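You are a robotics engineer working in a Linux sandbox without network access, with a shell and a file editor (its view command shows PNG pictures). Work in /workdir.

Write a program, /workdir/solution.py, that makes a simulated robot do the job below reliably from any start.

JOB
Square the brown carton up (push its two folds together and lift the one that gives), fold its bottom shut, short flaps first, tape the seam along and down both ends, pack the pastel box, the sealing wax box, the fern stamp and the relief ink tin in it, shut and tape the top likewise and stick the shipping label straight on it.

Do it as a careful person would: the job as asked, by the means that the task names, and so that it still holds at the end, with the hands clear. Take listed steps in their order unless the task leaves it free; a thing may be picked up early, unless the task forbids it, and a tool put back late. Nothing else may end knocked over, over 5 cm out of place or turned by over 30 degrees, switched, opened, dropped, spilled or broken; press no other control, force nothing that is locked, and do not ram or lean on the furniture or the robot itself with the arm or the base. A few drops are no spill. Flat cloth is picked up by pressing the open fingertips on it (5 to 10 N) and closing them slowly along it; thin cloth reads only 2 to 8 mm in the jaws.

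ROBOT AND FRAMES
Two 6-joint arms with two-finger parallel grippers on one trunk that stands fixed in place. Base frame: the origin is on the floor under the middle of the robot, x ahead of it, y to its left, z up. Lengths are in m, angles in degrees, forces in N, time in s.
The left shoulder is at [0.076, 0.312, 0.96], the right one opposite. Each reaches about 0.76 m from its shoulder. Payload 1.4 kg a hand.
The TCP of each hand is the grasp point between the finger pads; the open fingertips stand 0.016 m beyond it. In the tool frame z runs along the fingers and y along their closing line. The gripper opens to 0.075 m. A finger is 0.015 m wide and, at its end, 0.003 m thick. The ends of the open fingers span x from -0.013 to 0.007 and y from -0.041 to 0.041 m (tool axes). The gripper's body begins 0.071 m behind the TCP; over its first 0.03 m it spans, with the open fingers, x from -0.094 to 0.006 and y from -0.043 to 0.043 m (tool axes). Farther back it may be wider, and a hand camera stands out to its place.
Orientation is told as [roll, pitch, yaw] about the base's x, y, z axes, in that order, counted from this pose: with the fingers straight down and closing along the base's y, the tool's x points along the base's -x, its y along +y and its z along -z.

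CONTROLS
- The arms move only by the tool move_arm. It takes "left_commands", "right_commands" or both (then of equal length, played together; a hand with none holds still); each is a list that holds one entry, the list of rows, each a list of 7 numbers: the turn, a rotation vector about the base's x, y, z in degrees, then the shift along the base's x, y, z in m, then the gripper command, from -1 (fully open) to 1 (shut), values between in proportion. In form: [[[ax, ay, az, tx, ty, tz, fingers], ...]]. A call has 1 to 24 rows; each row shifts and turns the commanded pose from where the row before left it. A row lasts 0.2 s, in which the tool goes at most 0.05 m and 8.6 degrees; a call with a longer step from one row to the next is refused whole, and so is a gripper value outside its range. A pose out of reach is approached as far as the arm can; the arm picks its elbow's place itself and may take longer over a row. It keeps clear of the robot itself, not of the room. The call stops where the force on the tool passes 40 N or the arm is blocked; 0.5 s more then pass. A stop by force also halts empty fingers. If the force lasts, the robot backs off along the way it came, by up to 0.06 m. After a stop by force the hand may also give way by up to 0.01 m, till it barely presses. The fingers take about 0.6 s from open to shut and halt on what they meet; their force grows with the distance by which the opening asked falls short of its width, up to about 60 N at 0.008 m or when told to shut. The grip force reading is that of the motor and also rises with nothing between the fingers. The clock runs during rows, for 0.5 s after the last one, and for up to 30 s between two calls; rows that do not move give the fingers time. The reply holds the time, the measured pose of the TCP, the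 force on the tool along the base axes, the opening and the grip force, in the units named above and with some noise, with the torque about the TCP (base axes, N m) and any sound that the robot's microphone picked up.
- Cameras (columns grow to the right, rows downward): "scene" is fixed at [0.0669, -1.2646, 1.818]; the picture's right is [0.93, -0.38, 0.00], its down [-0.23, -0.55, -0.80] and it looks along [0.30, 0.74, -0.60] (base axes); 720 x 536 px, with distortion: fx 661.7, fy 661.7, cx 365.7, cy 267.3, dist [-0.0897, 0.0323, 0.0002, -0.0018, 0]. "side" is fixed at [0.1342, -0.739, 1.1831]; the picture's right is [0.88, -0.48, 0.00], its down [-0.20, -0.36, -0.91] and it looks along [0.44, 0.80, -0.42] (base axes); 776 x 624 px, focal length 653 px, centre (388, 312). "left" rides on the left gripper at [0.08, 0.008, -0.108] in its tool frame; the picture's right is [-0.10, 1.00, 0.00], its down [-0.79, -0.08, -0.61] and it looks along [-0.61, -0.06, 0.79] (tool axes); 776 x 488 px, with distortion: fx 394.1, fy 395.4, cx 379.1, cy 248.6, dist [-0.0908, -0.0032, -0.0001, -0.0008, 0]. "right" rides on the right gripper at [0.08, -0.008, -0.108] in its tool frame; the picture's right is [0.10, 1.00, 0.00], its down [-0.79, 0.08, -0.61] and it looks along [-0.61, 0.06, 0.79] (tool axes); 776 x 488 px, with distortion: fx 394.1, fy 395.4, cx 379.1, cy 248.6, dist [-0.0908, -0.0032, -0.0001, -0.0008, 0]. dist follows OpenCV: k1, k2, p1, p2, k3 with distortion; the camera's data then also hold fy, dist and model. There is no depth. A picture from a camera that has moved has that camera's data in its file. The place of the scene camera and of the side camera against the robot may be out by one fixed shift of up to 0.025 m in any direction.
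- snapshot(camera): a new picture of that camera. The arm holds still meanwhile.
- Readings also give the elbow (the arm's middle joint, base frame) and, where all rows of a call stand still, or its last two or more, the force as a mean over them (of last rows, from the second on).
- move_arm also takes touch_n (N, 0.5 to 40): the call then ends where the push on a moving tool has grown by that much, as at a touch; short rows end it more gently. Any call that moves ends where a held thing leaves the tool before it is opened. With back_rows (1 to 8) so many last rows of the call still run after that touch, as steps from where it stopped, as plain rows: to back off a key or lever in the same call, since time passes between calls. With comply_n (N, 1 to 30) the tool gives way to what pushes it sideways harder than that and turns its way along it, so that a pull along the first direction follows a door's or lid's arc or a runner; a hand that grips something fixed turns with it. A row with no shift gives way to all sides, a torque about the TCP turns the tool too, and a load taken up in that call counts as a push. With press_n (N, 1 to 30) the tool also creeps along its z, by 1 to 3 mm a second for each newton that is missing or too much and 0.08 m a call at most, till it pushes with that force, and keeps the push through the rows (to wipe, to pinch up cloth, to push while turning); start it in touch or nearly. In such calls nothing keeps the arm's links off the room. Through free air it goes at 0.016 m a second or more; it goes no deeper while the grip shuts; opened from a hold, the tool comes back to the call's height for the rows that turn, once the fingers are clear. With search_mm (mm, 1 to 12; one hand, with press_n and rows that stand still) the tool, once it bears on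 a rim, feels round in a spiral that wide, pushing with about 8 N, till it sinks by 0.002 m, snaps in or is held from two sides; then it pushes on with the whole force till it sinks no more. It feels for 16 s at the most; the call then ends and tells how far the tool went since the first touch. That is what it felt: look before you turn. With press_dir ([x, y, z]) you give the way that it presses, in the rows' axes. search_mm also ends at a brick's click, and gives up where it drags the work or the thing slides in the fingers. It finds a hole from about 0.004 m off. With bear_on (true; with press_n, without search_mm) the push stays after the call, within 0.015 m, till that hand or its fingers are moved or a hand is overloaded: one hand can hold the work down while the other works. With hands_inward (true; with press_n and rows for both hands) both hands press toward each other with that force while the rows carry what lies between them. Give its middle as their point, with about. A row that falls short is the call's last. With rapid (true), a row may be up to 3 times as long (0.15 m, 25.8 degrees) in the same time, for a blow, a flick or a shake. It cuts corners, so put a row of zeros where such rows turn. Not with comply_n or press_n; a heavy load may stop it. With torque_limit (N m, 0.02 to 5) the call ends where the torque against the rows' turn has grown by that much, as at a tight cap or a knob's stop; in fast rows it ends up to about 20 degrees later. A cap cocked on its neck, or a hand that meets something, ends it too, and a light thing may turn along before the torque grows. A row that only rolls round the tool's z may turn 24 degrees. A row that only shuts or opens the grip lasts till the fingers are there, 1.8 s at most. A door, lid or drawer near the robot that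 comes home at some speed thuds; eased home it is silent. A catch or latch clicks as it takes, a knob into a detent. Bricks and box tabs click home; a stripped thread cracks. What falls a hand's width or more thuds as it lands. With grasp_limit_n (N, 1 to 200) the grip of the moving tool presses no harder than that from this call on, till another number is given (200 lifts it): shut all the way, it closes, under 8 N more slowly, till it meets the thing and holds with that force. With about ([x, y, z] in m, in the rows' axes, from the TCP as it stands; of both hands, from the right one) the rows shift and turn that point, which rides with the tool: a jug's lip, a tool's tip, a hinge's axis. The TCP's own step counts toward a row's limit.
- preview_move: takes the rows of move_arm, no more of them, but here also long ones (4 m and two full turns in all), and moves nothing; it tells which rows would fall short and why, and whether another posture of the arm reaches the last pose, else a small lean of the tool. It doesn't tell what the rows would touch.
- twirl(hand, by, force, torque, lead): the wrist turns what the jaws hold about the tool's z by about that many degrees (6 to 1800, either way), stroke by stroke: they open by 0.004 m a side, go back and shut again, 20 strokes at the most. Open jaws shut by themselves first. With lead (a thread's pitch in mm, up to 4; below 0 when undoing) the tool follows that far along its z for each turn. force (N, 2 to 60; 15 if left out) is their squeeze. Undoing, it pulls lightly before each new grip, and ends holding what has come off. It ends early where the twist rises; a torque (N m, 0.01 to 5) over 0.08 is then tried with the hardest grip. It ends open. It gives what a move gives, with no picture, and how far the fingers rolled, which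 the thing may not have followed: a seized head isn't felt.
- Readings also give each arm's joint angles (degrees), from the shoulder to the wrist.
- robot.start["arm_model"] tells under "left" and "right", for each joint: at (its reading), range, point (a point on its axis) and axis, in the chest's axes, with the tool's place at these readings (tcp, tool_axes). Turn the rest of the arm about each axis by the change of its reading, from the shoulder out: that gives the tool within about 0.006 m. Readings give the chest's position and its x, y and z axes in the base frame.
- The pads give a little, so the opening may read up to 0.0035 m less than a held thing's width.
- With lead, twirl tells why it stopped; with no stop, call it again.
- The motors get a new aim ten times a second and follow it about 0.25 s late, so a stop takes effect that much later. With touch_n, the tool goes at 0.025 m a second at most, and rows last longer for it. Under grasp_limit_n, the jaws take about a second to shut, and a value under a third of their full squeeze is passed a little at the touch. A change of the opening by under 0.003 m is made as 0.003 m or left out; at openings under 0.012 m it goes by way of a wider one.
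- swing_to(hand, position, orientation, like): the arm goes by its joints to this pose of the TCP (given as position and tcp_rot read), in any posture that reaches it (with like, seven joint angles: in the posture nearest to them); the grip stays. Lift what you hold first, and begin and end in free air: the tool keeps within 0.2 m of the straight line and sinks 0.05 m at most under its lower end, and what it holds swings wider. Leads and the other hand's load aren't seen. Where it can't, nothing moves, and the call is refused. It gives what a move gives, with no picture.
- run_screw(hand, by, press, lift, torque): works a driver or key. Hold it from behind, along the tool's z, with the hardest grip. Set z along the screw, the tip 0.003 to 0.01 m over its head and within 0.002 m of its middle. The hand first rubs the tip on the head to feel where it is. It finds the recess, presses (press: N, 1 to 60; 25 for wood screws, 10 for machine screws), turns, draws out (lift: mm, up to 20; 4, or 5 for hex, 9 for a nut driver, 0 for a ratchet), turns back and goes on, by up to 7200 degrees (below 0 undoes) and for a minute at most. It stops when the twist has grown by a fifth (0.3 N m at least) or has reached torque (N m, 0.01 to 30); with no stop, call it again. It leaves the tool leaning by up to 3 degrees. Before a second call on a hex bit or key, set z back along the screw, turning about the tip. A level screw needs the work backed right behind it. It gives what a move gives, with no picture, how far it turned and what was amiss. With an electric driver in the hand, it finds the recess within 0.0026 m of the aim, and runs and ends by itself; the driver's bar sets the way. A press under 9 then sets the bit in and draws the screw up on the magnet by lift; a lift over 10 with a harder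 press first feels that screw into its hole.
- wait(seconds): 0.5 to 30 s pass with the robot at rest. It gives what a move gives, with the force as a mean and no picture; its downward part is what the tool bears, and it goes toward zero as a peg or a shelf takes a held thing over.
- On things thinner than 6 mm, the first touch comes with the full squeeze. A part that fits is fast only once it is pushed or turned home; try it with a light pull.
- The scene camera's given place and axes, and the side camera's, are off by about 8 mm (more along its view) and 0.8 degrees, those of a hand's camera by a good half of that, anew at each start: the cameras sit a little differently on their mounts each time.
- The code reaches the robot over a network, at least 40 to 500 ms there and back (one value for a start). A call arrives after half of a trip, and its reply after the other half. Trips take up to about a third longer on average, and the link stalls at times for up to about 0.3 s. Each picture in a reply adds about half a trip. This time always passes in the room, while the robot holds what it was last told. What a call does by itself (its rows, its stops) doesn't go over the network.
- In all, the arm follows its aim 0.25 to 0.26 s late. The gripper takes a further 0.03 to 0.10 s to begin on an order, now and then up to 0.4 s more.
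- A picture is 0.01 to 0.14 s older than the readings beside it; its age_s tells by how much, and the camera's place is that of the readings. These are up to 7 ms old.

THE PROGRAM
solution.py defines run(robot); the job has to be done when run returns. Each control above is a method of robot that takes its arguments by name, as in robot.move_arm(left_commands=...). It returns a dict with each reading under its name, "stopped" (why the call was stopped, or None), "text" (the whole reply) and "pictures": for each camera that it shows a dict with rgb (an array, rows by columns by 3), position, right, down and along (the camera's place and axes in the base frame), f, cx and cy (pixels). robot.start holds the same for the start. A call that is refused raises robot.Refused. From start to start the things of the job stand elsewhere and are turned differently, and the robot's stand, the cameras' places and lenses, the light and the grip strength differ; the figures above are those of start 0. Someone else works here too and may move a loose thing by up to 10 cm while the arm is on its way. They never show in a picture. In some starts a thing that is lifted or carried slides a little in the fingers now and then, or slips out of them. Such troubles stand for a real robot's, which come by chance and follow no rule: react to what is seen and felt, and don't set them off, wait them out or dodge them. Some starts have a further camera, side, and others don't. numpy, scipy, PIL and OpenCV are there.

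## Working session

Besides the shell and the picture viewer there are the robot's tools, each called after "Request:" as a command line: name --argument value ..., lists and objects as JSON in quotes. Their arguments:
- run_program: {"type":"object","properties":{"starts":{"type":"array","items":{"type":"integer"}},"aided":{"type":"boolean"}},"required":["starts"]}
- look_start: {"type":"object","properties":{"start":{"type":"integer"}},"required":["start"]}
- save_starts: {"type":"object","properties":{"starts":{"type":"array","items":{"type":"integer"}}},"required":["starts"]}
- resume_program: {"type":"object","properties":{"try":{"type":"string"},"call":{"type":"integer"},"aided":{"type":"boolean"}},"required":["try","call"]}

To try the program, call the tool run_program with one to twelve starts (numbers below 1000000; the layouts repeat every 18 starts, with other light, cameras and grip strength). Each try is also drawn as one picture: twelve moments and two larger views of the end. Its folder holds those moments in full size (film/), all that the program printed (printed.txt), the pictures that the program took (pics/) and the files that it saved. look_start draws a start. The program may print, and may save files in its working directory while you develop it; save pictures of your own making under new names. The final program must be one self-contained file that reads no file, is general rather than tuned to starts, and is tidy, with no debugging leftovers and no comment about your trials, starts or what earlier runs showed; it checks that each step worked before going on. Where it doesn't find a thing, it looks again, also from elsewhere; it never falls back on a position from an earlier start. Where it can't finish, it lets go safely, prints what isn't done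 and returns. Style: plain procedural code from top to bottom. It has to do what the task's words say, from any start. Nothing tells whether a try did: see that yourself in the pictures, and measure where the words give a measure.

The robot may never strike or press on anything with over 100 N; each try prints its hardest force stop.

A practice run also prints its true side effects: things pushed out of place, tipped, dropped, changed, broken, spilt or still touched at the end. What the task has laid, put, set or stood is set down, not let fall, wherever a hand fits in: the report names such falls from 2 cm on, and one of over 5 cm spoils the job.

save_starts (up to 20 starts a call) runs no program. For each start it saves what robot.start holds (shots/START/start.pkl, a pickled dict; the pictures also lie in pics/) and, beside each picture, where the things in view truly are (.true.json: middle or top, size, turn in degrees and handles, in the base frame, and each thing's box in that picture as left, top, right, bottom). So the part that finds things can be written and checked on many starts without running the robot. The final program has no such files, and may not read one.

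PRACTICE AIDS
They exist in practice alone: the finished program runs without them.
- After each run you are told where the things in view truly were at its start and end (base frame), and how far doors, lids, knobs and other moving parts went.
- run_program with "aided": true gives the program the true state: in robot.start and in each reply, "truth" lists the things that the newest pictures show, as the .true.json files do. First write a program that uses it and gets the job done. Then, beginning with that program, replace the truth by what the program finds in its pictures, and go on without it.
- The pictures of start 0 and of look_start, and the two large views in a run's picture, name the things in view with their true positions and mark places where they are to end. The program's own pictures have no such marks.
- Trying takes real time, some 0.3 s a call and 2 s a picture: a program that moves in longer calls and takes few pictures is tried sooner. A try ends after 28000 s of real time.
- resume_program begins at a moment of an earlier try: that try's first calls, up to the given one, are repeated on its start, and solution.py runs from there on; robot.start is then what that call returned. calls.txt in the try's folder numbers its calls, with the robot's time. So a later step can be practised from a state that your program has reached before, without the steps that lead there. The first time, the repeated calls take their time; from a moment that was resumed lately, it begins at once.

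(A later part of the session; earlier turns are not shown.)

```bash
cd /workdir && cat p/3_finding.py p/4_goods.py
```

```text
# ---------------------------------------------------------------- finding things

def find_table(pictures):
    """The blue table: the spot of its near right corner, with y along its front edge."""
    P = grid(np.array([0.4, -0.1, 0]), (0.55, 0.8), 0.004)
    blue = cv2.morphologyEx(is_blue(mosaic(pictures, P)).astype(np.uint8), cv2.MORPH_OPEN, np.ones((6, 6)))
    P = P[blue > 0]
    if len(P) < 2000:
        raise Trouble("the table is not in sight")
    yaws = np.arange(-60, 60, 0.5)
    fronts = np.percentile(P @ about(Z, yaws)[:, :, 0].T, 0.4, 0) - 0.002
    spots = beside(vector(0, 0, yaws), fronts, (apply(about(Z, -yaws), P.mean(0)))[:, 1])
    inner, outer = (mosaic(pictures, at(spots[:, None], vector(x, np.arange(-0.5, 0.5, 0.01), 0))) for x in (0.012, -0.012))
    edge = is_blue(inner) & (outer[..., 0] > outer[..., 2] - 0.1)
    spot = spots[np.convolve(edge.sum(1), np.hanning(7), "same").argmax()]
    return beside(spot, 0, np.percentile(within(spot, P)[:, 1], 0.5))


def facing(depth, aside):
    """A spot on the table at a depth, to the left of the carton by a distance."""
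    return beside(g.table, depth, within(g.table, origin(g.carton["spot"]))[1] + aside)


def find_board(pictures):
    """A spot at the foot of the board that stands behind the carton."""
    P = grid(facing(0.41, -0.03), (0.09, 0.12), 0.002)
    colour = mosaic([picture for picture in pictures if picture["hand"]], P)
    white = ((colour.min(-1) > 4.85) & (np.ptp(colour, axis=-1) < 0.25)).mean(1)
    foot = np.convolve(white, np.r_[np.ones(5), -np.ones(5)], "valid").argmax() + 5
    return beside(g.table, within(g.table, P[foot, 0])[0], 0)


def find_flat_carton(pictures):
    """Finds the flat carton as a card-coloured oblong on the table."""
    best = (0,)
    for turn in np.arange(-45, 46, 3):
        P = grid(beside(g.table, 0.2, 0.35, turn), (0.42, 0.56), 0.005, 0.01)
        colour = mosaic(pictures, P)
        card = like(colour, BROWN) * (within(g.table, P)[..., 0] > -0.01) - 0.3 - is_blue(colour)
        card = (card * (norm(colour - UNSEEN) > 0.001)).astype(np.float32)
        score = 2 * cv2.boxFilter(card, -1, (70, 49), normalize=False)
        score -= cv2.boxFilter(card, -1, (76, 55), normalize=False)
        i, j = np.unravel_index(score[28:-28, 38:-38].argmax(), (len(P) - 56, P.shape[1] - 76))
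        best = max(best, (score[i + 28, j + 38], *P[i + 28, j + 38, :2], g.table[2] + turn))
    if best[0] < 700:
        raise Trouble("the flat carton is not in sight")
    return np.array(best[1:])


def find_mount(pictures):
    """How a hand's camera sits, from the fingertips in its pictures: mean error and a factor of its spread."""
    picture, spread = pictures[0], np.repeat([0.003, 0.4], 3)
    steady = np.percentile([norm(np.hypot(*np.gradient(p["log"], axis=(0, 1)))) for p in pictures], 35, 0)
    steady = cv2.GaussianBlur(np.sqrt(steady).astype(np.float32), (0, 0), 0.8)
    corners = np.array([(0.005, 0.0085, -0.007), (0.005, 0.0024, 0.0155), (0.003, 0, 0.017), (-0.009, 0, 0.016)])
    rim = np.vstack([np.linspace(a, b, 12) for a, b in zip(corners, corners[1:])]) + picture["width"] / 2 * Y
    shifts = options(*[np.arange(-30, 30.1, 0.5)] * 2).T
    tips, found = rim[18] * [[1, 1, 1], [1, -1, 1]], []
    for side in (1, -1):
        uv = pixel(picture, rim * [1, side, 1], picture["told"])
        found.append(uv[18] + shifts[sample(steady, uv + shifts[:, None]).sum(1).argmax()])

    def cost(x):
        pose = picture["told"][0] + (x * spread)[:3], rot((x * spread)[3:]) @ picture["told"][1]
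        return np.r_[(pixel(picture, tips, pose) - found).ravel() / 1.5, x]

    best = least_squares(cost, np.zeros(6))
    if best.cost > 12:
        return np.zeros(6), np.diag(spread)
    return best.x * spread, spread[:, None] * np.linalg.cholesky(np.linalg.inv(best.jac.T @ best.jac))


def calibrate(pictures):
    """Finds the errors of both arms and of all cameras from pictures of the flat carton."""
    spot, arms = g.carton["spot"], dict(g.arm)
    mounts = {hand: find_mount([picture for picture in pictures if picture["hand"] == hand]) for hand in SIDE}
    insides = [like(picture["log"], BROWN) for picture in pictures]
    turns = rot(options(np.arange(-9, 9.1, 0.7), np.arange(-9, 9.1, 0.7), (-6, -3, 0, 3, 6)).T)
    for picture, inside in zip(pictures, insides):
        eye, R = picture["pose"]
        P, N, _ = outline(carton_solids(), eye, 0.012)
        trials = R @ turns @ R.T
        best = agreement(picture, inside, eye + (P - eye) @ trials, N @ trials, 0.008).argmax()
        picture["pose"] = eye, trials[best] @ R

    def model(x):
        for hand, (offset, shift, give, mount) in zip(SIDE, (np.split(part, (6, 9, 12)) for part in np.split(x[:36], 2))):
            arm = {"offset": offset * [1, 1, 1, 3, 3, 3], "give": arms[hand]["give"] + 0.04 * give,
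                   "mount": mounts[hand][0] + mounts[hand][1] @ mount}
            rest = np.array([0, 20, 90, 70, 90, 0.0])
            drift = forward(hand, rest + joint_error(arm, rest))[0] - forward(hand, rest)[0]
            g.arm[hand] = {**arm, "shift": 0.005 * shift - drift}
        g.scene_error = x[36:42] * np.repeat([0.012, 0.6], 3)
        g.carton["spot"] = spot + x[42:] * [0.04, 0.04, 4]
        for picture in pictures:
            picture["pose"] = camera_pose(picture)
        return carton_solids()

    _, in_sight, on_edge = fit(pictures, insides, carton_solids(), model, 45, (14, 9, 5, 3))
    for hand in SIDE:
        g.want[hand] = (*pose_of(hand, g.q[hand]), ZERO)
    return in_sight, on_edge


def top_cues(name, colour):
    """For the top of a thing: a measure in which it stands out from all around it, and its own mark."""
    red, green, blue = np.moveaxis(colour, -1, 0)
    if name == "relief ink tin":
        return 1.5 * blue - 0.75 * red, (blue - red - 0.5) / 0.6 * (blue > 4.8)
    if name == "hub":
        return red - 1.5 * green + 0.5 * blue, redness(colour) / 4
    marks = {"pastel box": (np.minimum(red, blue) - green - 0.08) / 0.25,
             "sealing wax box": (np.minimum(red - green, 2 * (red - green) - green + blue) - 0.25) / 0.3,
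             "fern stamp": np.minimum(green - blue - 0.15, 0.16 - red + green) / 0.12,
             "label": np.minimum(red, blue) - 4.95}
    return red, marks[name]


def find_top(name, pictures, spot, half):
    """The spot of a thing that lies within half of another spot, found by its top; None if it is not there."""
    length, width, height = {**GOODS, "label": LABEL, "hub": (0.076, 0.076, 0.056)}[name]
    turns = np.arange(0, 180, 10.0) if length > width else [0]
    for cell in (0.003, 0.001):
        rim = round((np.hypot(length, width) / 2 + 0.01) / cell)
        P = grid(spot, np.array(half) + rim * cell, cell, height)
        measure, mark = top_cues(name, mosaic(pictures, P))
        found = []
        for turn in turns:
            u, v, _ = np.moveaxis(grid(np.array([0, 0, -turn]), [rim * cell] * 2, cell), -1, 0)
            sides = np.array([u - length / 2, -u - length / 2, v - width / 2, -v - width / 2])
            out = sides.max(0) if length > width else np.hypot(u, v) - width / 2
            inner = np.clip(0.5 - out / cell, 0, 1)
            band = (np.abs(out) < 0.008) * (sides >= sides.max(0))
            steps = np.array([cv2.filter2D(measure, -1, b * inner / (b * inner).sum() - b * (1 - inner) / (b * (1 - inner)).sum())
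                              for b in band])
            score = np.minimum(steps, 0.9).mean(0) + np.minimum(steps.min(0), 0.5)
            score *= np.minimum(cv2.filter2D(np.clip(mark, 0, 1).astype(np.float32), -1, inner / inner.sum()) / 0.08, 1)
            score = (score * (within(g.board, P)[..., 0] < 0.06))[rim:-rim, rim:-rim]
            found.append((score.max(), *P[rim:-rim, rim:-rim].reshape(-1, 3)[score.argmax(), :2], spot[2] + turn))
        score, *spot = max(found)
        spot, half, turns = np.array(spot), (0.006, 0.006), np.arange(-9, 9.1, 1.5) if length > width else [0]
    return spot if score > 0.3 else None


def red_parts(p, R):
    """The handle and the hub of the gun as solids, for its pose."""
    solids = [(p + R @ [0.065, 0, 0], R, np.array([0.065, 0.011, 0.017]))]
    for turn in range(0, 180, 20):
        solids.append((p + R @ (HUB + 0.026 * Z), R @ about(Z, turn), np.array([0.0375, 0.0066, 0.001])))
    return solids


def gun_pose(spot):
    return place(spot, (GUN_HEIGHT * Z, np.eye(3)))[:2]


def find_gun(pictures, spot, half):
    """The spot of the gun, if its hub lies within half of another spot: under the end of its handle."""
    hub = find_top("hub", pictures, spot, half)
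    if hub is None:
        return None
    spots = vector(hub[0], hub[1], spot[2] + np.arange(-70, 71, 2))[:, None]
    handle = mosaic(pictures, at(spots, np.linspace((0.01, 0, 0.04), (0.12, 0, 0.04), 12) - HUB))
    roller = mosaic(pictures, at(spots, ROLLER - HUB + options((-0.005, 0.005), (-0.005, 0.005), [0.056]).T))
    score = redness(handle).mean(1) + np.clip(4.4 - roller.max(-1), 0, 0.5).mean(1)
    hub = spots[np.convolve(score, np.hanning(7), "same").argmax(), 0]
    return fit_gun(pictures, beside(hub, *-HUB[:2]))


def fit_gun(pictures, spot):
    """The spot of the gun if it lies close to a spot, else None."""
    def moved(x):
        return beside(beside(spot, *HUB[:2]) + x * [0.004, 0.004, 3], *-HUB[:2])

    x, in_sight, on_edge = fit(pictures, [redness(picture["log"]) for picture in pictures], red_parts(*gun_pose(spot)),
                               lambda x: red_parts(*gun_pose(moved(x))), 3, (14, 8, 4))
    log("   gun fit", in_sight, on_edge, x)
    return moved(x) if on_edge.sum() > max(15, 0.45 * in_sight.sum()) else None


def fit_carton(pictures, reach):
    """Seeks the carton within reach of where it is thought to be; returns its state if that fits the pictures."""
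    carton, insides = dict(g.carton), [like(picture["log"], BROWN) for picture in pictures]
    steps = np.linspace(-1, 1, 25)
    moves = options(reach * steps, reach * steps, 250 * reach * steps[::3]).T
    spots, score = carton["spot"] + moves, -0.5 * norm(moves * [1, 1, 0.002]) / reach
    for picture, inside in zip(pictures, insides):
        P, N, _ = outline(carton_solids(), picture["pose"][0], 0.014)
        score = score + agreement(picture, inside, at(spots[:, None], within(carton["spot"], P)),
                                  N @ about(Z, -moves[:, 2]), 0.005 + reach / 25)
    carton["spot"] = spots[score.argmax()]
    flat = carton["square"] < 10

    def state(x):
        return {**carton, "spot": carton["spot"] + x[:3] * [0.01, 0.01, 5],
                "square": carton["square"] + x[3] * (0.3 if flat else 2 if carton["foot"] else 7),
                "flaps": carton["flaps"] + x[4:] * (0.3 if flat else 7)}

    x, in_sight, on_edge = fit(pictures, insides, carton_solids(**carton), lambda x: carton_solids(**state(x)), 8,
                               (16, 9, 4))
    log("   fit", in_sight, on_edge)
    return state(x) if on_edge.sum() > max(50, 0.6 * in_sight.sum()) else None


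def locate_carton(*hands):
    """Looks at the carton, with the given hands from good postures, and from others if that does not do."""
    pictures = [picture for hand in hands for picture in look(hand, carton_points())]
    pictures += [shoot(camera) for camera in ("left", "right", "scene") if camera not in hands]
    carton = fit_carton(pictures, 0.04) or fit_carton(pictures, 0.12)
    if carton is None and not hands:
        raise Trouble("the carton is not where it was")
    if carton is None:
        pictures = [picture for hand in hands for picture in look(hand, carton_points(), 2, 0.4, 0.6)]
        park(*hands)
        carton = fit_carton(pictures + [shoot("scene")], 0.14)
    if carton is None:
        raise Trouble("the carton is not in sight")
    moved, g.carton = carton["spot"] - g.carton["spot"], carton
    return norm(moved * [1, 1, 0.002])


def seek(finder, hand, spot, reach):
    """Finds a thing near a spot: from where a hand is, else from other postures."""
    found = finder([shoot(hand)], spot, (0.04, 0.04))
    for count, half in ((2, reach), (4, 2 * reach)):
        if found is None:
            pictures = look(hand, grid(spot, (half, half), half / 3).reshape(-1, 3), count, 0.28, 0.6)
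            found = finder(pictures + [shoot("scene")], spot, (half, half))
    if found is None:
        raise Trouble("a thing is not in sight")
    return found


def survey():
    """Calibrates arms and cameras on the flat carton, and finds all the things."""
    pictures = [develop(g.robot.start["pictures"]["scene"], "scene")]
    park("left", "right")
    pictures.append(shoot("scene"))
    g.table = find_table(pictures)
    spot = find_flat_carton(pictures)
    g.carton = {"spot": spot, "lying": True, "square": 2, "foot": 0, "flaps": np.zeros(4)}
    g.board = beside(g.table, 0.38, 0)
    zones = {"left": (facing(0.22, 0.26), (0.22, 0.26)), "right": (facing(0.24, -0.28), (0.2, 0.16))}
    for hand, count in (("right", 2), ("left", 4)):
        pictures += look(hand, carton_points(), 6, 0.33, 0.56)
        pictures += look(hand, grid(*zones[hand], 0.04).reshape(-1, 3), count, 0.33, 0.6)
        park(hand)
    pictures.append(shoot("scene"))
    calibrate(pictures[1:])
    g.table = find_table(pictures[1:])
    g.board = find_board(pictures)

    def first(finder, hand, turn=0):
        spot, half = zones[hand]
        found = finder(pictures[1:], spot + turn * Z, np.add(half, 0.06))
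        return seek(finder, hand, spot + turn * Z, 0.16) if found is None else found

    g.gun = g.home = first(find_gun, "right", 10)
    g.goods = {name: first(partial(find_top, name), "left") for name in GOODS}
    g.feeder = first(partial(find_top, "label"), "left")
    g.feeder[2] = g.table[2] + wrap(g.feeder[2] - g.table[2], 180)


# ---------------------------------------------------------------- handling the goods

def best(choices, score, what, least=0):
    """The row of choices with the best score."""
    if score.max() < least:
        raise Trouble("no way within reach to " + what)
    return choices[score.argmax()]


def grip_pose(name, spot, turn, lean, tilt, packing=False):
    """The hand on one of the goods: at its middle, or for packing high up and near one end."""
    length, _, height = GOODS[name]
    back = (length / 2 - 0.017) * (packing and name != "relief ink tin")
    tips = height - 0.011 if packing else max(height - 0.017, 0.005)
    R = leaning(0, lean) @ about(X, tilt)
    p = vector(-back, 0, tips + 0.016 * cosd(lean) + 0.007 * sind(lean) + 0.02 * np.abs(sind(tilt)))
    return place(spot + vector(0, 0, turn), (p, R))


def grips(hand, name, spot, packing=False):
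    """Ways to grip one of the goods, as rows (turn, lean, tilt), and their scores for a spot or each of a stack."""
    tin = name == "relief ink tin"
    turns = range(0, 360, 15) if tin else np.add.outer((0, 180), [0] if packing else (-16, -8, 0, 8, 16)).ravel()
    if packing:
        turn, lean, tilt = options(turns, (0, 4) if tin else (17, 20, 23), [0])
    else:
        turn, lean, tilt = options(np.r_[turns, (90, 270) * (name == "fern stamp")], range(0, 49, 6), range(-18, 19, 6))
    pose = grip_pose(name, spot[..., None, :], turn, lean, tilt, packing)
    score = rate([{hand: pose}, {hand: raised(pose, 0.04)}], surroundings([name]), TABLE_TOP, jaws_for(name))
    doubt = 0.1 * np.abs(tilt) + 0.02 * lean + 0.1 * np.abs(wrap(turn, 90)) * (not tin)
    return np.c_[turn, lean, tilt], np.where(score > 0, np.maximum(np.minimum(score, 5) - doubt + 3, 0.1), score)


def jaws_for(name):
    return min(GOODS[name][1] + 0.028, 0.075)


def holds(hand, low, high):
    if not low < opening(hand) < high:
        raise Trouble("the hand does not hold what it should")


def pick(hand, name, packing=False):
    """Lifts one of the goods a little; returns the grip."""
    for _ in range(4):
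        spot = g.goods[name]
        grip = best(*grips(hand, name, spot, packing), "grip the " + name)
        travel(**{hand: hover(hand, grip_pose(name, spot, *grip, packing), 0.085)}, jaws={hand: jaws_for(name)})
        watch = g.want[hand]
        found = seek(partial(find_top, name), hand, spot, 0.13)
        found[2] = spot[2] + wrap(found[2] - spot[2], 180) * (name != "relief ink tin")
        g.goods[name] = found
        if norm((found - spot) * [1, 1, 0.001]) < 0.015 and g.want[hand] is watch:
            break
    pose = grip_pose(name, g.goods[name], *grip, packing)
    go(**{hand: raised(pose, 0.03)}, step=0.025)
    settle(hand, within=0.003)
    go(**{hand: pose}, step=0.012)
    go(jaws={hand: 0}, grasp_limit_n=18)
    go(**{hand: raised(pose, 0.035)}, step=0.015)
    holds(hand, GOODS[name][1] - 0.005, GOODS[name][0] + 0.003)
    return grip


def hover(hand, pose, height):
    """A pose over another one, leaning as little as reach demands."""
    out = np.cross(unit((pose[0] - shoulder(hand)) * [1, 1, 0]), Z)
    p, R = raised(pose, height)
    R = about(out, np.arange(0, 40, 3.0)) @ R
    return p, R[np.argmax(np.minimum(ease(hand, (p, R)), 5))]


def let_go(hand, width):
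    go(jaws={hand: min(width + 0.014, 0.075)}, rows=3, grasp_limit_n=200)


def free_spots(hand, name, spots):
    """Scores of spots as places to set one of the goods down."""
    corners = at(spots[:, None], options((-0.5, 0, 0.5), (-0.5, 0.5), [0.3]).T * GOODS[name])
    gap = distance(corners, surroundings([name]) + carton_solids()).min(1)
    return np.minimum(400 * (gap - 0.025), 400 * (within(g.table, corners)[..., 0].min(1) - 0.015))


def shift(hand, name):
    """Sets one of the goods down where the left hand can take it: if it is the left hand, out of the way."""
    other = OTHER[hand]
    if g.want[other][0][1] * SIDE[other] < 0.28:
        park(other)
    turn, lean, tilt = pick(hand, name)
    x, y, yaw = options(np.arange(0.24, 0.62, 0.025), np.arange(0.21, 0.56, 0.03) if hand == "left" else np.arange(-0.2, 0.1, 0.025),
                        (-30, -15, 0, 15, 30))
    spots = vector(x, y, yaw + azimuth(vector(x, y, 0) - shoulder(hand)))
    score = free_spots(hand, name, spots)
    spots, score = spots[score > 0], score[score > 0]
    pose = grip_pose(name, spots, 0, lean, tilt)
    score = np.minimum(score, rate([{hand: pose}, {hand: raised(pose, 0.035)}], surroundings([name]), TABLE_TOP, 0.075))
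    spots, score = spots[np.argsort(-score)[:150]], np.sort(score)[::-1][:150]
    score = np.minimum(score, grips("left", name, spots, hand == "left")[1].max(1))
    aside = np.abs(wrap(spots[:, 2] - azimuth(origin(spots) - shoulder(hand))))
    spot = best(spots, np.where(score > 0, np.minimum(score, 6) + 6 - 12 * np.abs(spots[:, 1] - 0.3) - 0.02 * aside, -1), "set the " + name + " down")
    pose = grip_pose(name, spot, 0, lean, tilt)
    carry(hand, name, raised(pose, 0.035))
    go(**{hand: raised(pose, -0.001)}, step=0.012)
    let_go(hand, opening(hand))
    g.goods[name] = spot + (90 * Z if turn % 180 == 90 and name == "fern stamp" else 0)
    go(**{hand: raised(pose, 0.045)}, step=0.025)


def carry(hand, name, pose):
    """Takes one of the goods, which is in the hand, through free air."""
    length, width, height = GOODS[name]
    g.goods.pop(name)
    g.carried[hand] = np.array([(x, 0, 0.012, width / 2) for x in (-length / 3, length / 3)])
    try:
        travel(**{hand: pose})
    finally:
        g.carried[hand] = np.zeros((0, 4))
        g.goods[name] = np.r_[point_of(hand)[:2], 0]


def is_ready(name):
    return g.goods[name][1] > 0.2 and grips("left", name, g.goods[name], True)[1].max() > 1


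def clear_goods():
    """Moves the goods out of the carton's way, to where the left hand can take them for packing."""
    for _ in range(12):
        waiting = [name for name in GOODS if not is_ready(name)]
        if not waiting:
            return
        ways = [(min(grips(hand, name, g.goods[name])[1].max(), 1.5 + 4 * (hand == "left")), g.goods[name][1], hand, name)
                for name in waiting for hand in SIDE]
        attempt(shift, *max(ways)[2:])
    raise Trouble("the goods are in the way")
```

```bash
cd /workdir && cat p/5_carton.py
```

```text
# ---------------------------------------------------------------- making up the carton

FLAT = {"lying": True, "square": 2, "foot": 0, "flaps": np.zeros(4)}
LYING = {**FLAT, "square": 90}
STANDING = {"lying": False, "square": 90, "flaps": np.zeros(4)}
FOLD_LIFTER = axes(vector(0.1, sind(30), -cosd(30)), Y)
LEDGE = np.array([-0.121, 0.07, 0])  # where the lower layer of the flat carton juts out under the upper one


def placed(spot, moments):
    return [{hand: place(spot, pose) for hand, pose in moment.items()} for moment in moments]


def suits(spots, moments, width=0.03):
    """Scores of spots for moments that are given in their frame."""
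    return rate(placed(spots, moments), surroundings(), TABLE_TOP, width)


def room(spots, overhang=0.015, **state):
    """Scores of spots as places for the carton in some state: clear of other things and firmly on the table."""
    P = at(spots[..., None, :], within(g.carton["spot"], carton_points(**state)))
    depth = within(g.table, P)[..., :2].min((-1, -2))
    return 400 * np.minimum(distance(P, surroundings()).min(-1) - 0.008, depth + overhang)


def choose_spot(what, wish, turns, *scorers):
    """The spot that suits all scorers and lies nearest to a wish."""
    spots = options(np.arange(0.26, 0.56, 0.01), np.arange(-0.32, 0.17, 0.02), turns).T
    score = np.full(len(spots), 5.0)
    for scorer in scorers:
        score = np.minimum(score, scorer(spots))
        rank = score - 12 * norm((spots - wish) * [1, 1, 0.003])
        keep = np.argsort(-rank)[:max(60, (score > 0).sum())]
        spots, score, rank = spots[keep], score[keep], rank[keep]
    D.plan = score[0]
    log("   spot", what, spots[0], score[0])
    return best(spots, rank + 100 * (score > -4) - 50, what)


def drag_pose(hand, x, y, heading, lean, up=0):
    return with_point(vector(x, y * SIDE[hand], 0.008 + up), leaning(heading, lean), (0.006, 0, 0.016))


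def drag(goal):
    """Slides the flat carton to a spot under the fingertips of both hands."""
    spots = np.linspace(g.carton["spot"], goal, 5)
    styles, poses = options((-0.08, 0, 0.07), (0.06, 0.09, 0.12), range(-90, 91, 10), range(15, 46, 5)), {}
    for hand in SIDE:
        x, y, heading, lean = styles
        score = suits(spots[::2, None], [{hand: drag_pose(hand, *styles, up)} for up in (0, 0.04)]).min(0)
        aside = np.abs(heading + goal[2] - azimuth(origin(goal) - shoulder(hand)))
        style = best(styles.T, np.minimum(score, 6) + 4 - 0.05 * np.abs(lean - 25) - 0.015 * aside + 30 * (y - 0.12),
                     "slide the carton", -3)
        poses[hand] = partial(drag_pose, hand, *style)
    approach({hand: place(spots[0], poses[hand](0.06)) for hand in SIDE}, dict.fromkeys(SIDE, 0.03), 0.03)
    spots[0] = g.carton["spot"]
    act(**{hand: poses[hand](0.012) for hand in SIDE})
    settle(*SIDE, within=0.003)
    act(**{hand: (*poses[hand]()[:2], -6 * Z) for hand in SIDE}, rows=5)
    paths = {hand: [place(spot, poses[hand]())[:2] for spot in spots] for hand in SIDE}
    go(**{hand: [(*pose, 2.4 * unit(path[-1][0] - path[0][0]) - 6 * Z) for pose in path[1:]] + [path[-1]]
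          for hand, path in paths.items()}, step=0.008, rows=3)
    g.carton["spot"] = goal
    act(**{hand: poses[hand](0.06) for hand in SIDE})
    locate_carton()


def act(left=None, right=None, **options):
    """Like go, for poses in the carton's frame."""
    def convert(path):
        return [convert(pose) for pose in path] if isinstance(path, list) else path and place(g.carton["spot"], path)

    go(convert(left), convert(right), **options)


def approach(poses, jaws, leeway=0.015):
    """Takes hands to poses near the carton and sees that it is still there."""
    travel(**poses, jaws=jaws)
    if locate_carton() > leeway:
        raise Trouble("the carton has moved")


def fold_pose(angle, radius=0.135, up=0, push=ZERO):
    """The right fingertips at the flat carton's right fold, with its wall raised by an angle."""
    low = np.interp(angle, (120, 150), (0.0045, -0.0055))
    P = vector(-0.104, -0.035 - radius * cosd(angle), radius * sind(angle) - low + up)
    return with_point(P, about(Y, 0.4 * np.clip(angle - 60, 0, 40)) @ FOLD_LIFTER, push=push)


def ledge_pose(spot, shift=ZERO, roll=0, push=0):
    """The left fingertips at the flat carton's ledge, rolled back to let the upper layer rise."""
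    R = axes(vector(sind(20), np.interp(spot[..., 1], (-0.3, -0.2), (-0.45, -0.15)), -cosd(20)), X)
    return place(spot, with_point(LEDGE + shift, about(-Y, roll) @ R, (0.006, 0, 0.016), -push * Z))


def flat_spot():
    """Where the carton can be squared up."""
    def reach(spots):
        moments = [{"left": ledge_pose(spots, roll=roll), "right": place(spots, fold_pose(angle, radius))}
                   for angle, radius, roll in ((2, 0.16, 0), (60, 0.135, 13))]
        return rate(moments + [{"right": place(spots, fold_pose(146))}], surroundings(), TABLE_TOP, 0)

    return choose_spot("square the carton up", g.carton["spot"], range(-45, 26, 5), partial(room, overhang=0.04, **FLAT),
                       lambda spots: 400 * (within(g.table, at(spots, LEDGE))[:, 0] - 0.022),
                       lambda spots: room(beside(spots, 0, SHORT + 0.058), 1, **{**FLAT, "square": 146}), reach)


def lay_ready():
    """Slides the flat carton to where it can be squared up, round what is in the way."""
    goal = flat_spot()
    for _ in range(7):
        spot = g.carton["spot"]
        if norm((goal - spot) * [1, 1, 0.003]) < 0.014:
            return
        ways = np.vstack([goal, (spot + goal) / 2 + options(*[np.arange(-3, 4) * 0.02] * 2, (-16, -8, 0, 8, 16)).T])
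        legs = np.concatenate([np.linspace(spot, ways, 5), np.linspace(ways, goal, 5)])
        score = np.minimum(room(legs, 0.07, **FLAT), min(room(spot, 0.07, **FLAT), 0)).min(0)
        way = ways[np.argmax(score - 5 * norm((ways - goal) * [1, 1, 0.003]))]
        attempt(drag, spot + (way - spot) / max(1, norm((way - spot) * [1, 1, 0.004]) / 0.16))


def square_up():
    """Holds the flat carton's lower layer, pushes the right fold toward the left one and lifts it over the top."""
    def holding(ahead, up, roll=0, push=0, aside=0):
        return ledge_pose(spot, vector(ahead, aside, level["left"] + up), roll, push)

    def lifting(angle, radius=0.135, up=0, push=ZERO):
        return place(g.carton["spot"], fold_pose(angle, radius, level["right"] + up, push))

    lay_ready()
    spot, level = g.carton["spot"], dict.fromkeys(SIDE, 0)
    approach({"left": holding(-0.016, 0.05), "right": lifting(2, 0.158, 0.05)}, dict.fromkeys(SIDE, 0))
    spot = g.carton["spot"]
    go(left=holding(-0.016, 0.012), right=lifting(2, 0.158, 0.012))
    settle(*SIDE)
    go(left=holding(-0.016, 0, push=1.5), right=lifting(2, 0.158, 0, -1.5 * Z), step=0.004)
    level = {hand: np.clip(measured(hand)[0][2] - g.want[hand][0][2], -0.007, 0.007) for hand in SIDE}
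    log("   level", level)
    go(left=holding(-0.016, 0.006), right=lifting(2, 0.158, 0.02), rows=2)
    for ahead in (-0.016, -0.009, -0.003, 0.003, 0.01):
        go(left=holding(ahead, 0.006), step=0.003)
        settle("left")
    go(left=holding(0.012, -0.002), step=0.002)
    ahead, aside, up = (measured("left")[0] - holding(0, 0)[0]) @ about(Z, spot[2])
    log("   ledge", ahead, aside, up)
    go(left=holding(ahead, up - 0.006, 0, 10, aside), rows=5)
    g.carton["spot"] = beside(spot, 0.01, 0)
    locate_carton()
    go(right=lifting(2, 0.15, 0.002), step=0.006)
    settle("right")
    go(right=[lifting(2, 0.13, 0.001)] + [lifting(2, 0.13, 0.001, 3 * Y)] * 2, step=0.004, rows=2)
    for angles in ((6,), (14, 24), (40, 60, 80), (95, 110, 125)):
        go(left=[holding(ahead, up - 0.006, min(13, 0.7 * angle), 10, aside) for angle in angles],
           right=[lifting(angle, push=(3 if angle < 30 else 1) * Y) for angle in angles], step=0.008)
    go(left=[holding(ahead - 0.005, up + 0.005, 13, 0, aside), holding(-0.012, 0.06, 8, 0, 0.02)], step=0.02)
    go(right=[lifting(angle, push=-2 * Z) for angle in (135, 146)], step=0.008)
    g.reply = g.robot.wait(seconds=3)
    go(right=[lifting(angle) for angle in (135, 120, 105, 90, 75)] + [lifting(75, up=0.04)], step=0.015)
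    g.carton.update(LYING, spot=beside(g.carton["spot"], 0, SHORT))
    locate_carton("left")
    if abs(g.carton["square"] - 90) > 22:
        raise Trouble("the carton is not square")


def flap_pose(start, end, foot, square, heading, aside, droop, rise, share, lift=0, back=0):
    """The left hand on the upper long flap of the lying carton, which has gone a share of the way to standing."""
    spot = start + (end - start) * [share, share, min(1, 1.5 * share)]
    tipped = about(Y, 90 * share)
    P = vector(-0.106 - back, 0.7 * back - SHORT * cosd(square) - aside, 0.0718)
    height = foot * sind(90 * share) + (SHORT + CARD) * cosd(90 * share) + lift
    R = about(Y, droop * max(0, 1 - 4 * share) - rise * max(0, 4 * share - 3)) @ about(Z, -heading) @ axes(X, Z)
    return place(spot, (apply(tipped, P) + height * Z, tipped @ R))


def stand_up(goal):
    """Takes the lying carton by its upper long flap and stands it on its far end."""
    foot = carton_level({**g.carton, **STANDING})
    styles = options((25, 35, 45, 55, 65), (-0.08, -0.06, -0.03, 0), (0, 6, 12, 18), (0, 6, 12))

    def pose(*args):
        return flap_pose(g.carton["spot"], goal, foot, g.carton["square"], *args)

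    stations = (0, 0, 0.055), (0,), (0.5, 0.012), (0.75, 0.012), (1, 0.012), (1, 0, 0.05)
    score = rate([{"left": pose(*styles, *station)} for station in stations], surroundings() + TABLE_TOP)
    heading, aside, droop, rise = styles
    style = best(styles.T, np.minimum(score, 8) - 0.2 * (droop + rise) - 0.02 * np.abs(heading - 40) + 10 * aside,
                 "stand the carton up", -9)
    park("right")
    approach({"left": pose(*style, 0, 0, 0.055)}, {"left": 0.05})
    go(left=pose(*style, 0, 0, 0.045))
    settle("left", within=0.003)
    go(left=pose(*style, 0), step=0.015)
    go(jaws={"left": 0}, rows=4)
    go(left=[pose(*style, share, 0.012) for share in (0.1, 0.2, 0.33, 0.5, 0.66, 0.8, 0.9, 1)], step=0.025, turn=6)
    go(left=pose(*style, 1, -0.002), step=0.005)
    go(jaws={"left": 0.05}, rows=4)
    go(left=pose(*style, 1, 0, 0.05))
    g.carton.update(STANDING, spot=goal, square=g.carton["square"])
    locate_carton("left")


def clamp_pose(hand, P, lean, push=0, gap=0):
    """The pad of the open hand's outer finger on an end wall, abreast of a point of the carton's frame."""
    side = SIDE[hand]
    R = axes(vector(sind(lean), -0.65 * side, -cosd(lean)), Y)
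    return with_point(P + side * (LONG + CARD + gap) * Y, R, (0, side * 0.0375, 0.016), -side * push * Y)


def transfer(stations):
    """Clamps the carton between both hands and takes it through stations: (spot, point in its frame, lean)."""
    def poses(spot, P, lean, push=0, gap=0, up=0):
        return {hand: place(spot, clamp_pose(hand, P + up * Z, lean, push, gap)) for hand in SIDE}

    start, end = stations()[0], stations()[-1]
    approach(poses(*start, 0, 0.025, 0.03), dict.fromkeys(SIDE, 0.075))
    start = stations()[0]
    go(**poses(*start, 0, 0.012))
    settle(*SIDE, within=0.003)
    go(**poses(*start, 2), step=0.004, rows=4)
    go(**poses(*start, 5), rows=4)
    for station in stations()[1:]:
        go(**poses(*station, 5), step=0.012, turn=4)
    go(**poses(*end, 5, 0, -0.004), rows=2)
    go(**poses(*end), rows=4)
    go(**poses(*end, 0, 0.015, 0.01))
    go(**poses(*end, 0, 0.03, 0.05))


def lying_stations(goal):
    """The way of the hands that take the lying carton to another spot."""
    start, P = g.carton["spot"], vector(0, 0, 0.122)
    first = P - 0.05 * cosd(g.carton["square"]) * Y
    return [(start + share * (goal - start), first + lift * Z, 26)
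            for share, lift in ((0, 0), (0.05, 0.008), (0.5, 0.01), (1, 0.008), (1, 0))]


def toppling_stations(goal):
    """The way of the hands that lay the standing carton down on its far wall."""
    start, edge = beside(g.carton["spot"], SHORT + CARD, 0), beside(goal, -TUBE, 0)
    held = vector(-0.1218, 0, TUBE + 0.028)
    return [(start + share * (edge - start), about(Y, angle) @ held + lift * Z, lean) for share, angle, lift, lean in (
        (0, 0, 0, 70), (0.05, 15, 0.004, 63), (0.3, 35, 0.012, 52), (0.65, 50, 0.012, 39), (1, 60, 0.01, 30),
        (1, 65, -0.002, 26), (1, 78, -0.002, 26), (1, 90, 0, 26))]


def lying_fit(spots):
    """Scores of spots as places from which the lying carton can be stood up."""
    styles, lying = options((30, 45, 60), (-0.08, -0.04), (5, 12), [0]), spots[:, None]
    moments = [{"left": flap_pose(lying, lying, TUBE, 90, *styles, 0, 0, back)} for back in (0, 0.055)]
    return rate(moments, surroundings() + TABLE_TOP).max(1)


def lying_spot(stations, wish, **state):
    """Where the carton, taken along the given stations, can lie to be stood up."""
    def clamping(spots):
        moments = [{hand: place(spot, clamp_pose(hand, P, lean)) for hand in SIDE}
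                   for spot, P, lean in stations(spots)[:1:-2]]
        return rate(moments, surroundings() + TABLE_TOP, width=0.075)

    return choose_spot("lay the carton down", wish, range(-50, 1, 5), partial(room, overhang=0.04, **state), clamping,
                       lying_fit)


def standing_spot(wish, foot, moments):
    """Where the carton can stand with its long walls across the way ahead, for moments in its frame."""
    return choose_spot("stand the carton", wish, range(-15, 16, 5), partial(room, **STANDING, foot=foot),
                       partial(suits, moments=moments))


def flap_push(hand, kind, level, square, angle, width=None, gap=0, up=0, push=0):
    """A hand on the short or long flap of its side, folded by an angle: pose, point of contact, hinge, way out.

    On the short flaps and on the far long flap the outer finger's pad pushes, on the near one the fingertips.
    """
    side = SIDE[hand]
    if kind == "short":
        along = vector(sind(square), -cosd(square), 0)
        out = unit(Y + (np.cross(Z, along) - Y) * np.clip(1 - angle / 40, 0, 1))
        hinge = vector(0, side * (LONG + CARD / 2), level + SHORT_CREASE) + 0.012 * along
        along, lean = np.cross(out, Z), np.interp(angle, (20, 90), (42, 28))
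        R = (about(Z, -side * np.interp(angle, (60, 115), (0, 50)))
             @ about(along, -side * np.interp(angle, (0, 60, 115), (8, 16, 4)))
             @ axes(along * sind(lean) - Z * cosd(lean), out))
    else:
        out, hinge = X, vector(side * (SHORT + CARD / 2), side * 0.008, level + LONG_CREASE)
        R = about(Y, np.interp(angle, (0, 50, 90), (8, 20, 12))) @ leaning(-90, 52) if side > 0 else leaning(0, 58)
    out = side * out
    normal, width = out * cosd(angle) + Z * sind(angle), flap_jaws(hand, kind, angle) if width is None else width
    point = vector(np.clip(-0.03 * normal @ R[:, 0], -0.012, 0.007), round(R[:, 1] @ out) * width / 2, 0.016)
    gap += CARD / 2 + 0.02 * max(0, R[:, 2] @ normal)
    P = hinge + (0.057 if kind == "short" else 0.059) * (Z * cosd(angle) - out * sind(angle)) + gap * normal + up * Z
    return with_point(P, R, point, -push * normal), point, hinge, out


def flap_jaws(hand, kind, angle):
    if kind == "short":
        return np.interp(angle, (45, 65, 95), (0.05, 0.04, 0))
    return np.interp(angle, *(((10, 40, 60), (0.045, 0.032, 0.02)) if hand == "left" else ((40, 70), (0.06, 0.01))))


def folding_moments(kind, foot):
    level = BODY if foot else TUBE
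    return [{hand: flap_push(hand, kind, level, 90, angle, up=up)[0] for hand in SIDE}
            for angle, up in ((0, 0.04), (0, 0), (60, 0), (150 if kind == "short" else 30, 0))]


def swing_flaps(kind, goal, seconds):
    """Folds both short or both long flaps in, following their give, and holds them till the creases have set."""
    level, square = carton_level(g.carton), g.carton["square"]
    jaws = {hand: flap_jaws(hand, kind, 0) for hand in SIDE}
    angles = dict(zip(("right", "left"), g.carton["flaps"][2:] if kind == "short" else g.carton["flaps"]))

    def poses(angles, **options):
        return {hand: place(g.carton["spot"], flap_push(hand, kind, level, square, angles[hand], jaws[hand], **options)[0])
                for hand in SIDE}

    approach(poses(angles, gap=0.015, up=0.04), jaws)
    square = g.carton["square"]
    settle(*SIDE, within=0.003)
    go(**poses(angles, gap=0.012), step=0.01)
    settle(*SIDE, within=0.003)
    go(**poses({hand: angles[hand] + 5 for hand in SIDE}, push=3), step=0.006)
    for _ in range(24):
        last, angles, pushes = angles, {}, {}
        for hand in SIDE:
            _, point, hinge, out = flap_push(hand, kind, level, square, last[hand], opening(hand))
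            arm = within(g.carton["spot"], point_of(hand, point)) - hinge
            angles[hand] = np.degrees(np.arctan2(-arm @ out, arm[2])) + 2
            normal = about(Z, g.carton["spot"][2]) @ (out * cosd(angles[hand]) + Z * sind(angles[hand]))
            pushes[hand] = np.clip(-force(hand) @ normal, 2, 11)
        least = min(angles.values())
        log("      est", ints(angles.values()), ints(pushes.values()))
        if least > goal - 7 or least > 125 and all(angles[hand] < last[hand] + 1.5 for hand in SIDE):
            break
        stride = 11 if least < 40 else 16.5
        jaws, moves = {hand: flap_jaws(hand, kind, least) for hand in SIDE}, {}
        for hand in SIDE:
            push = pushes[hand] * np.interp(angles[hand] - last[hand], (3, stride), (1.1, 0.85))
            moves[hand] = poses(dict.fromkeys(SIDE, min(goal, angles[hand] + stride, least + stride + 8)), push=push)[hand]
        go(**moves, jaws=jaws, step=0.008, rows=2)
    else:
        raise Trouble("the flaps do not fold")
    g.reply = g.robot.wait(seconds=seconds)
    return poses


def fold_short_flaps():
    poses, inward = swing_flaps("short", 152, 15), dict.fromkeys(SIDE, 110)
    go(**poses(inward, up=0.045), step=0.02)
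    go(**poses(inward, up=0.09))
    g.carton.update(square=90, flaps=np.r_[g.carton["flaps"][:2], 92, 92])
    locate_carton("left")


def fold_long_flaps():
    swing_flaps("long", 84, 8)
    ahead = about(Z, g.carton["spot"][2]) @ X
    go(**{hand: [(measured(hand)[0] + up * (Z + 0.2 * side * ahead), g.want[hand][1]) for up in (0.01, 0.07)]
          for hand, side in SIDE.items()}, step=0.015)
    g.carton.update(flaps=np.array([48.0, 48, 90, 90]))
    locate_carton("left")


def pinch_pose(spot, level, side, aside, lean, back=0, lift=0):
    """The left hand on the upright near or far long flap."""
    R = leaning(-90, lean)
    P = vector(side * (SHORT + CARD / 2), aside, level + 0.106 + lift)
    return place(spot, (P - back * unit(R[..., 2] - Z), R))


def turn_to(goal):
    """Takes the standing carton by a long flap to another spot."""
    level, styles = carton_level(g.carton), options((1, -1), (-0.03, 0, 0.03), (20, 30, 40, 50))
    if norm((goal - g.carton["spot"]) * [1, 1, 0.003]) < 0.015:
        return
    spots = np.linspace(g.carton["spot"], goal, 3)
    score = rate([{"left": pinch_pose(spot, level, *styles, back)} for spot in spots for back in (0, 0.05)], surroundings())
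    score = np.minimum(score, rate([{"left": pinch_pose(spots[0], level, *styles)}], carton_solids()[6:]) + 3)
    style = best(styles.T, score - 30 * np.abs(styles[1]) - 0.05 * np.abs(styles[2] - 40), "turn the carton", -5)
    park("right")
    approach({"left": pinch_pose(spots[0], level, *style, 0.05)}, {"left": 0.04})
    settle("left", within=0.003)
    spots = np.linspace(g.carton["spot"], goal, 5)
    go(left=pinch_pose(spots[0], level, *style), step=0.015)
    go(jaws={"left": 0}, rows=4)
    go(left=[pinch_pose(spot, level, *style, 0, 0.006) for spot in spots], step=0.02, turn=5)
    go(left=pinch_pose(goal, level, *style), rows=2)
    go(jaws={"left": 0.04}, rows=4)
    go(left=pinch_pose(goal, level, *style, 0.06))
    g.carton["spot"] = goal
    locate_carton("left")
```

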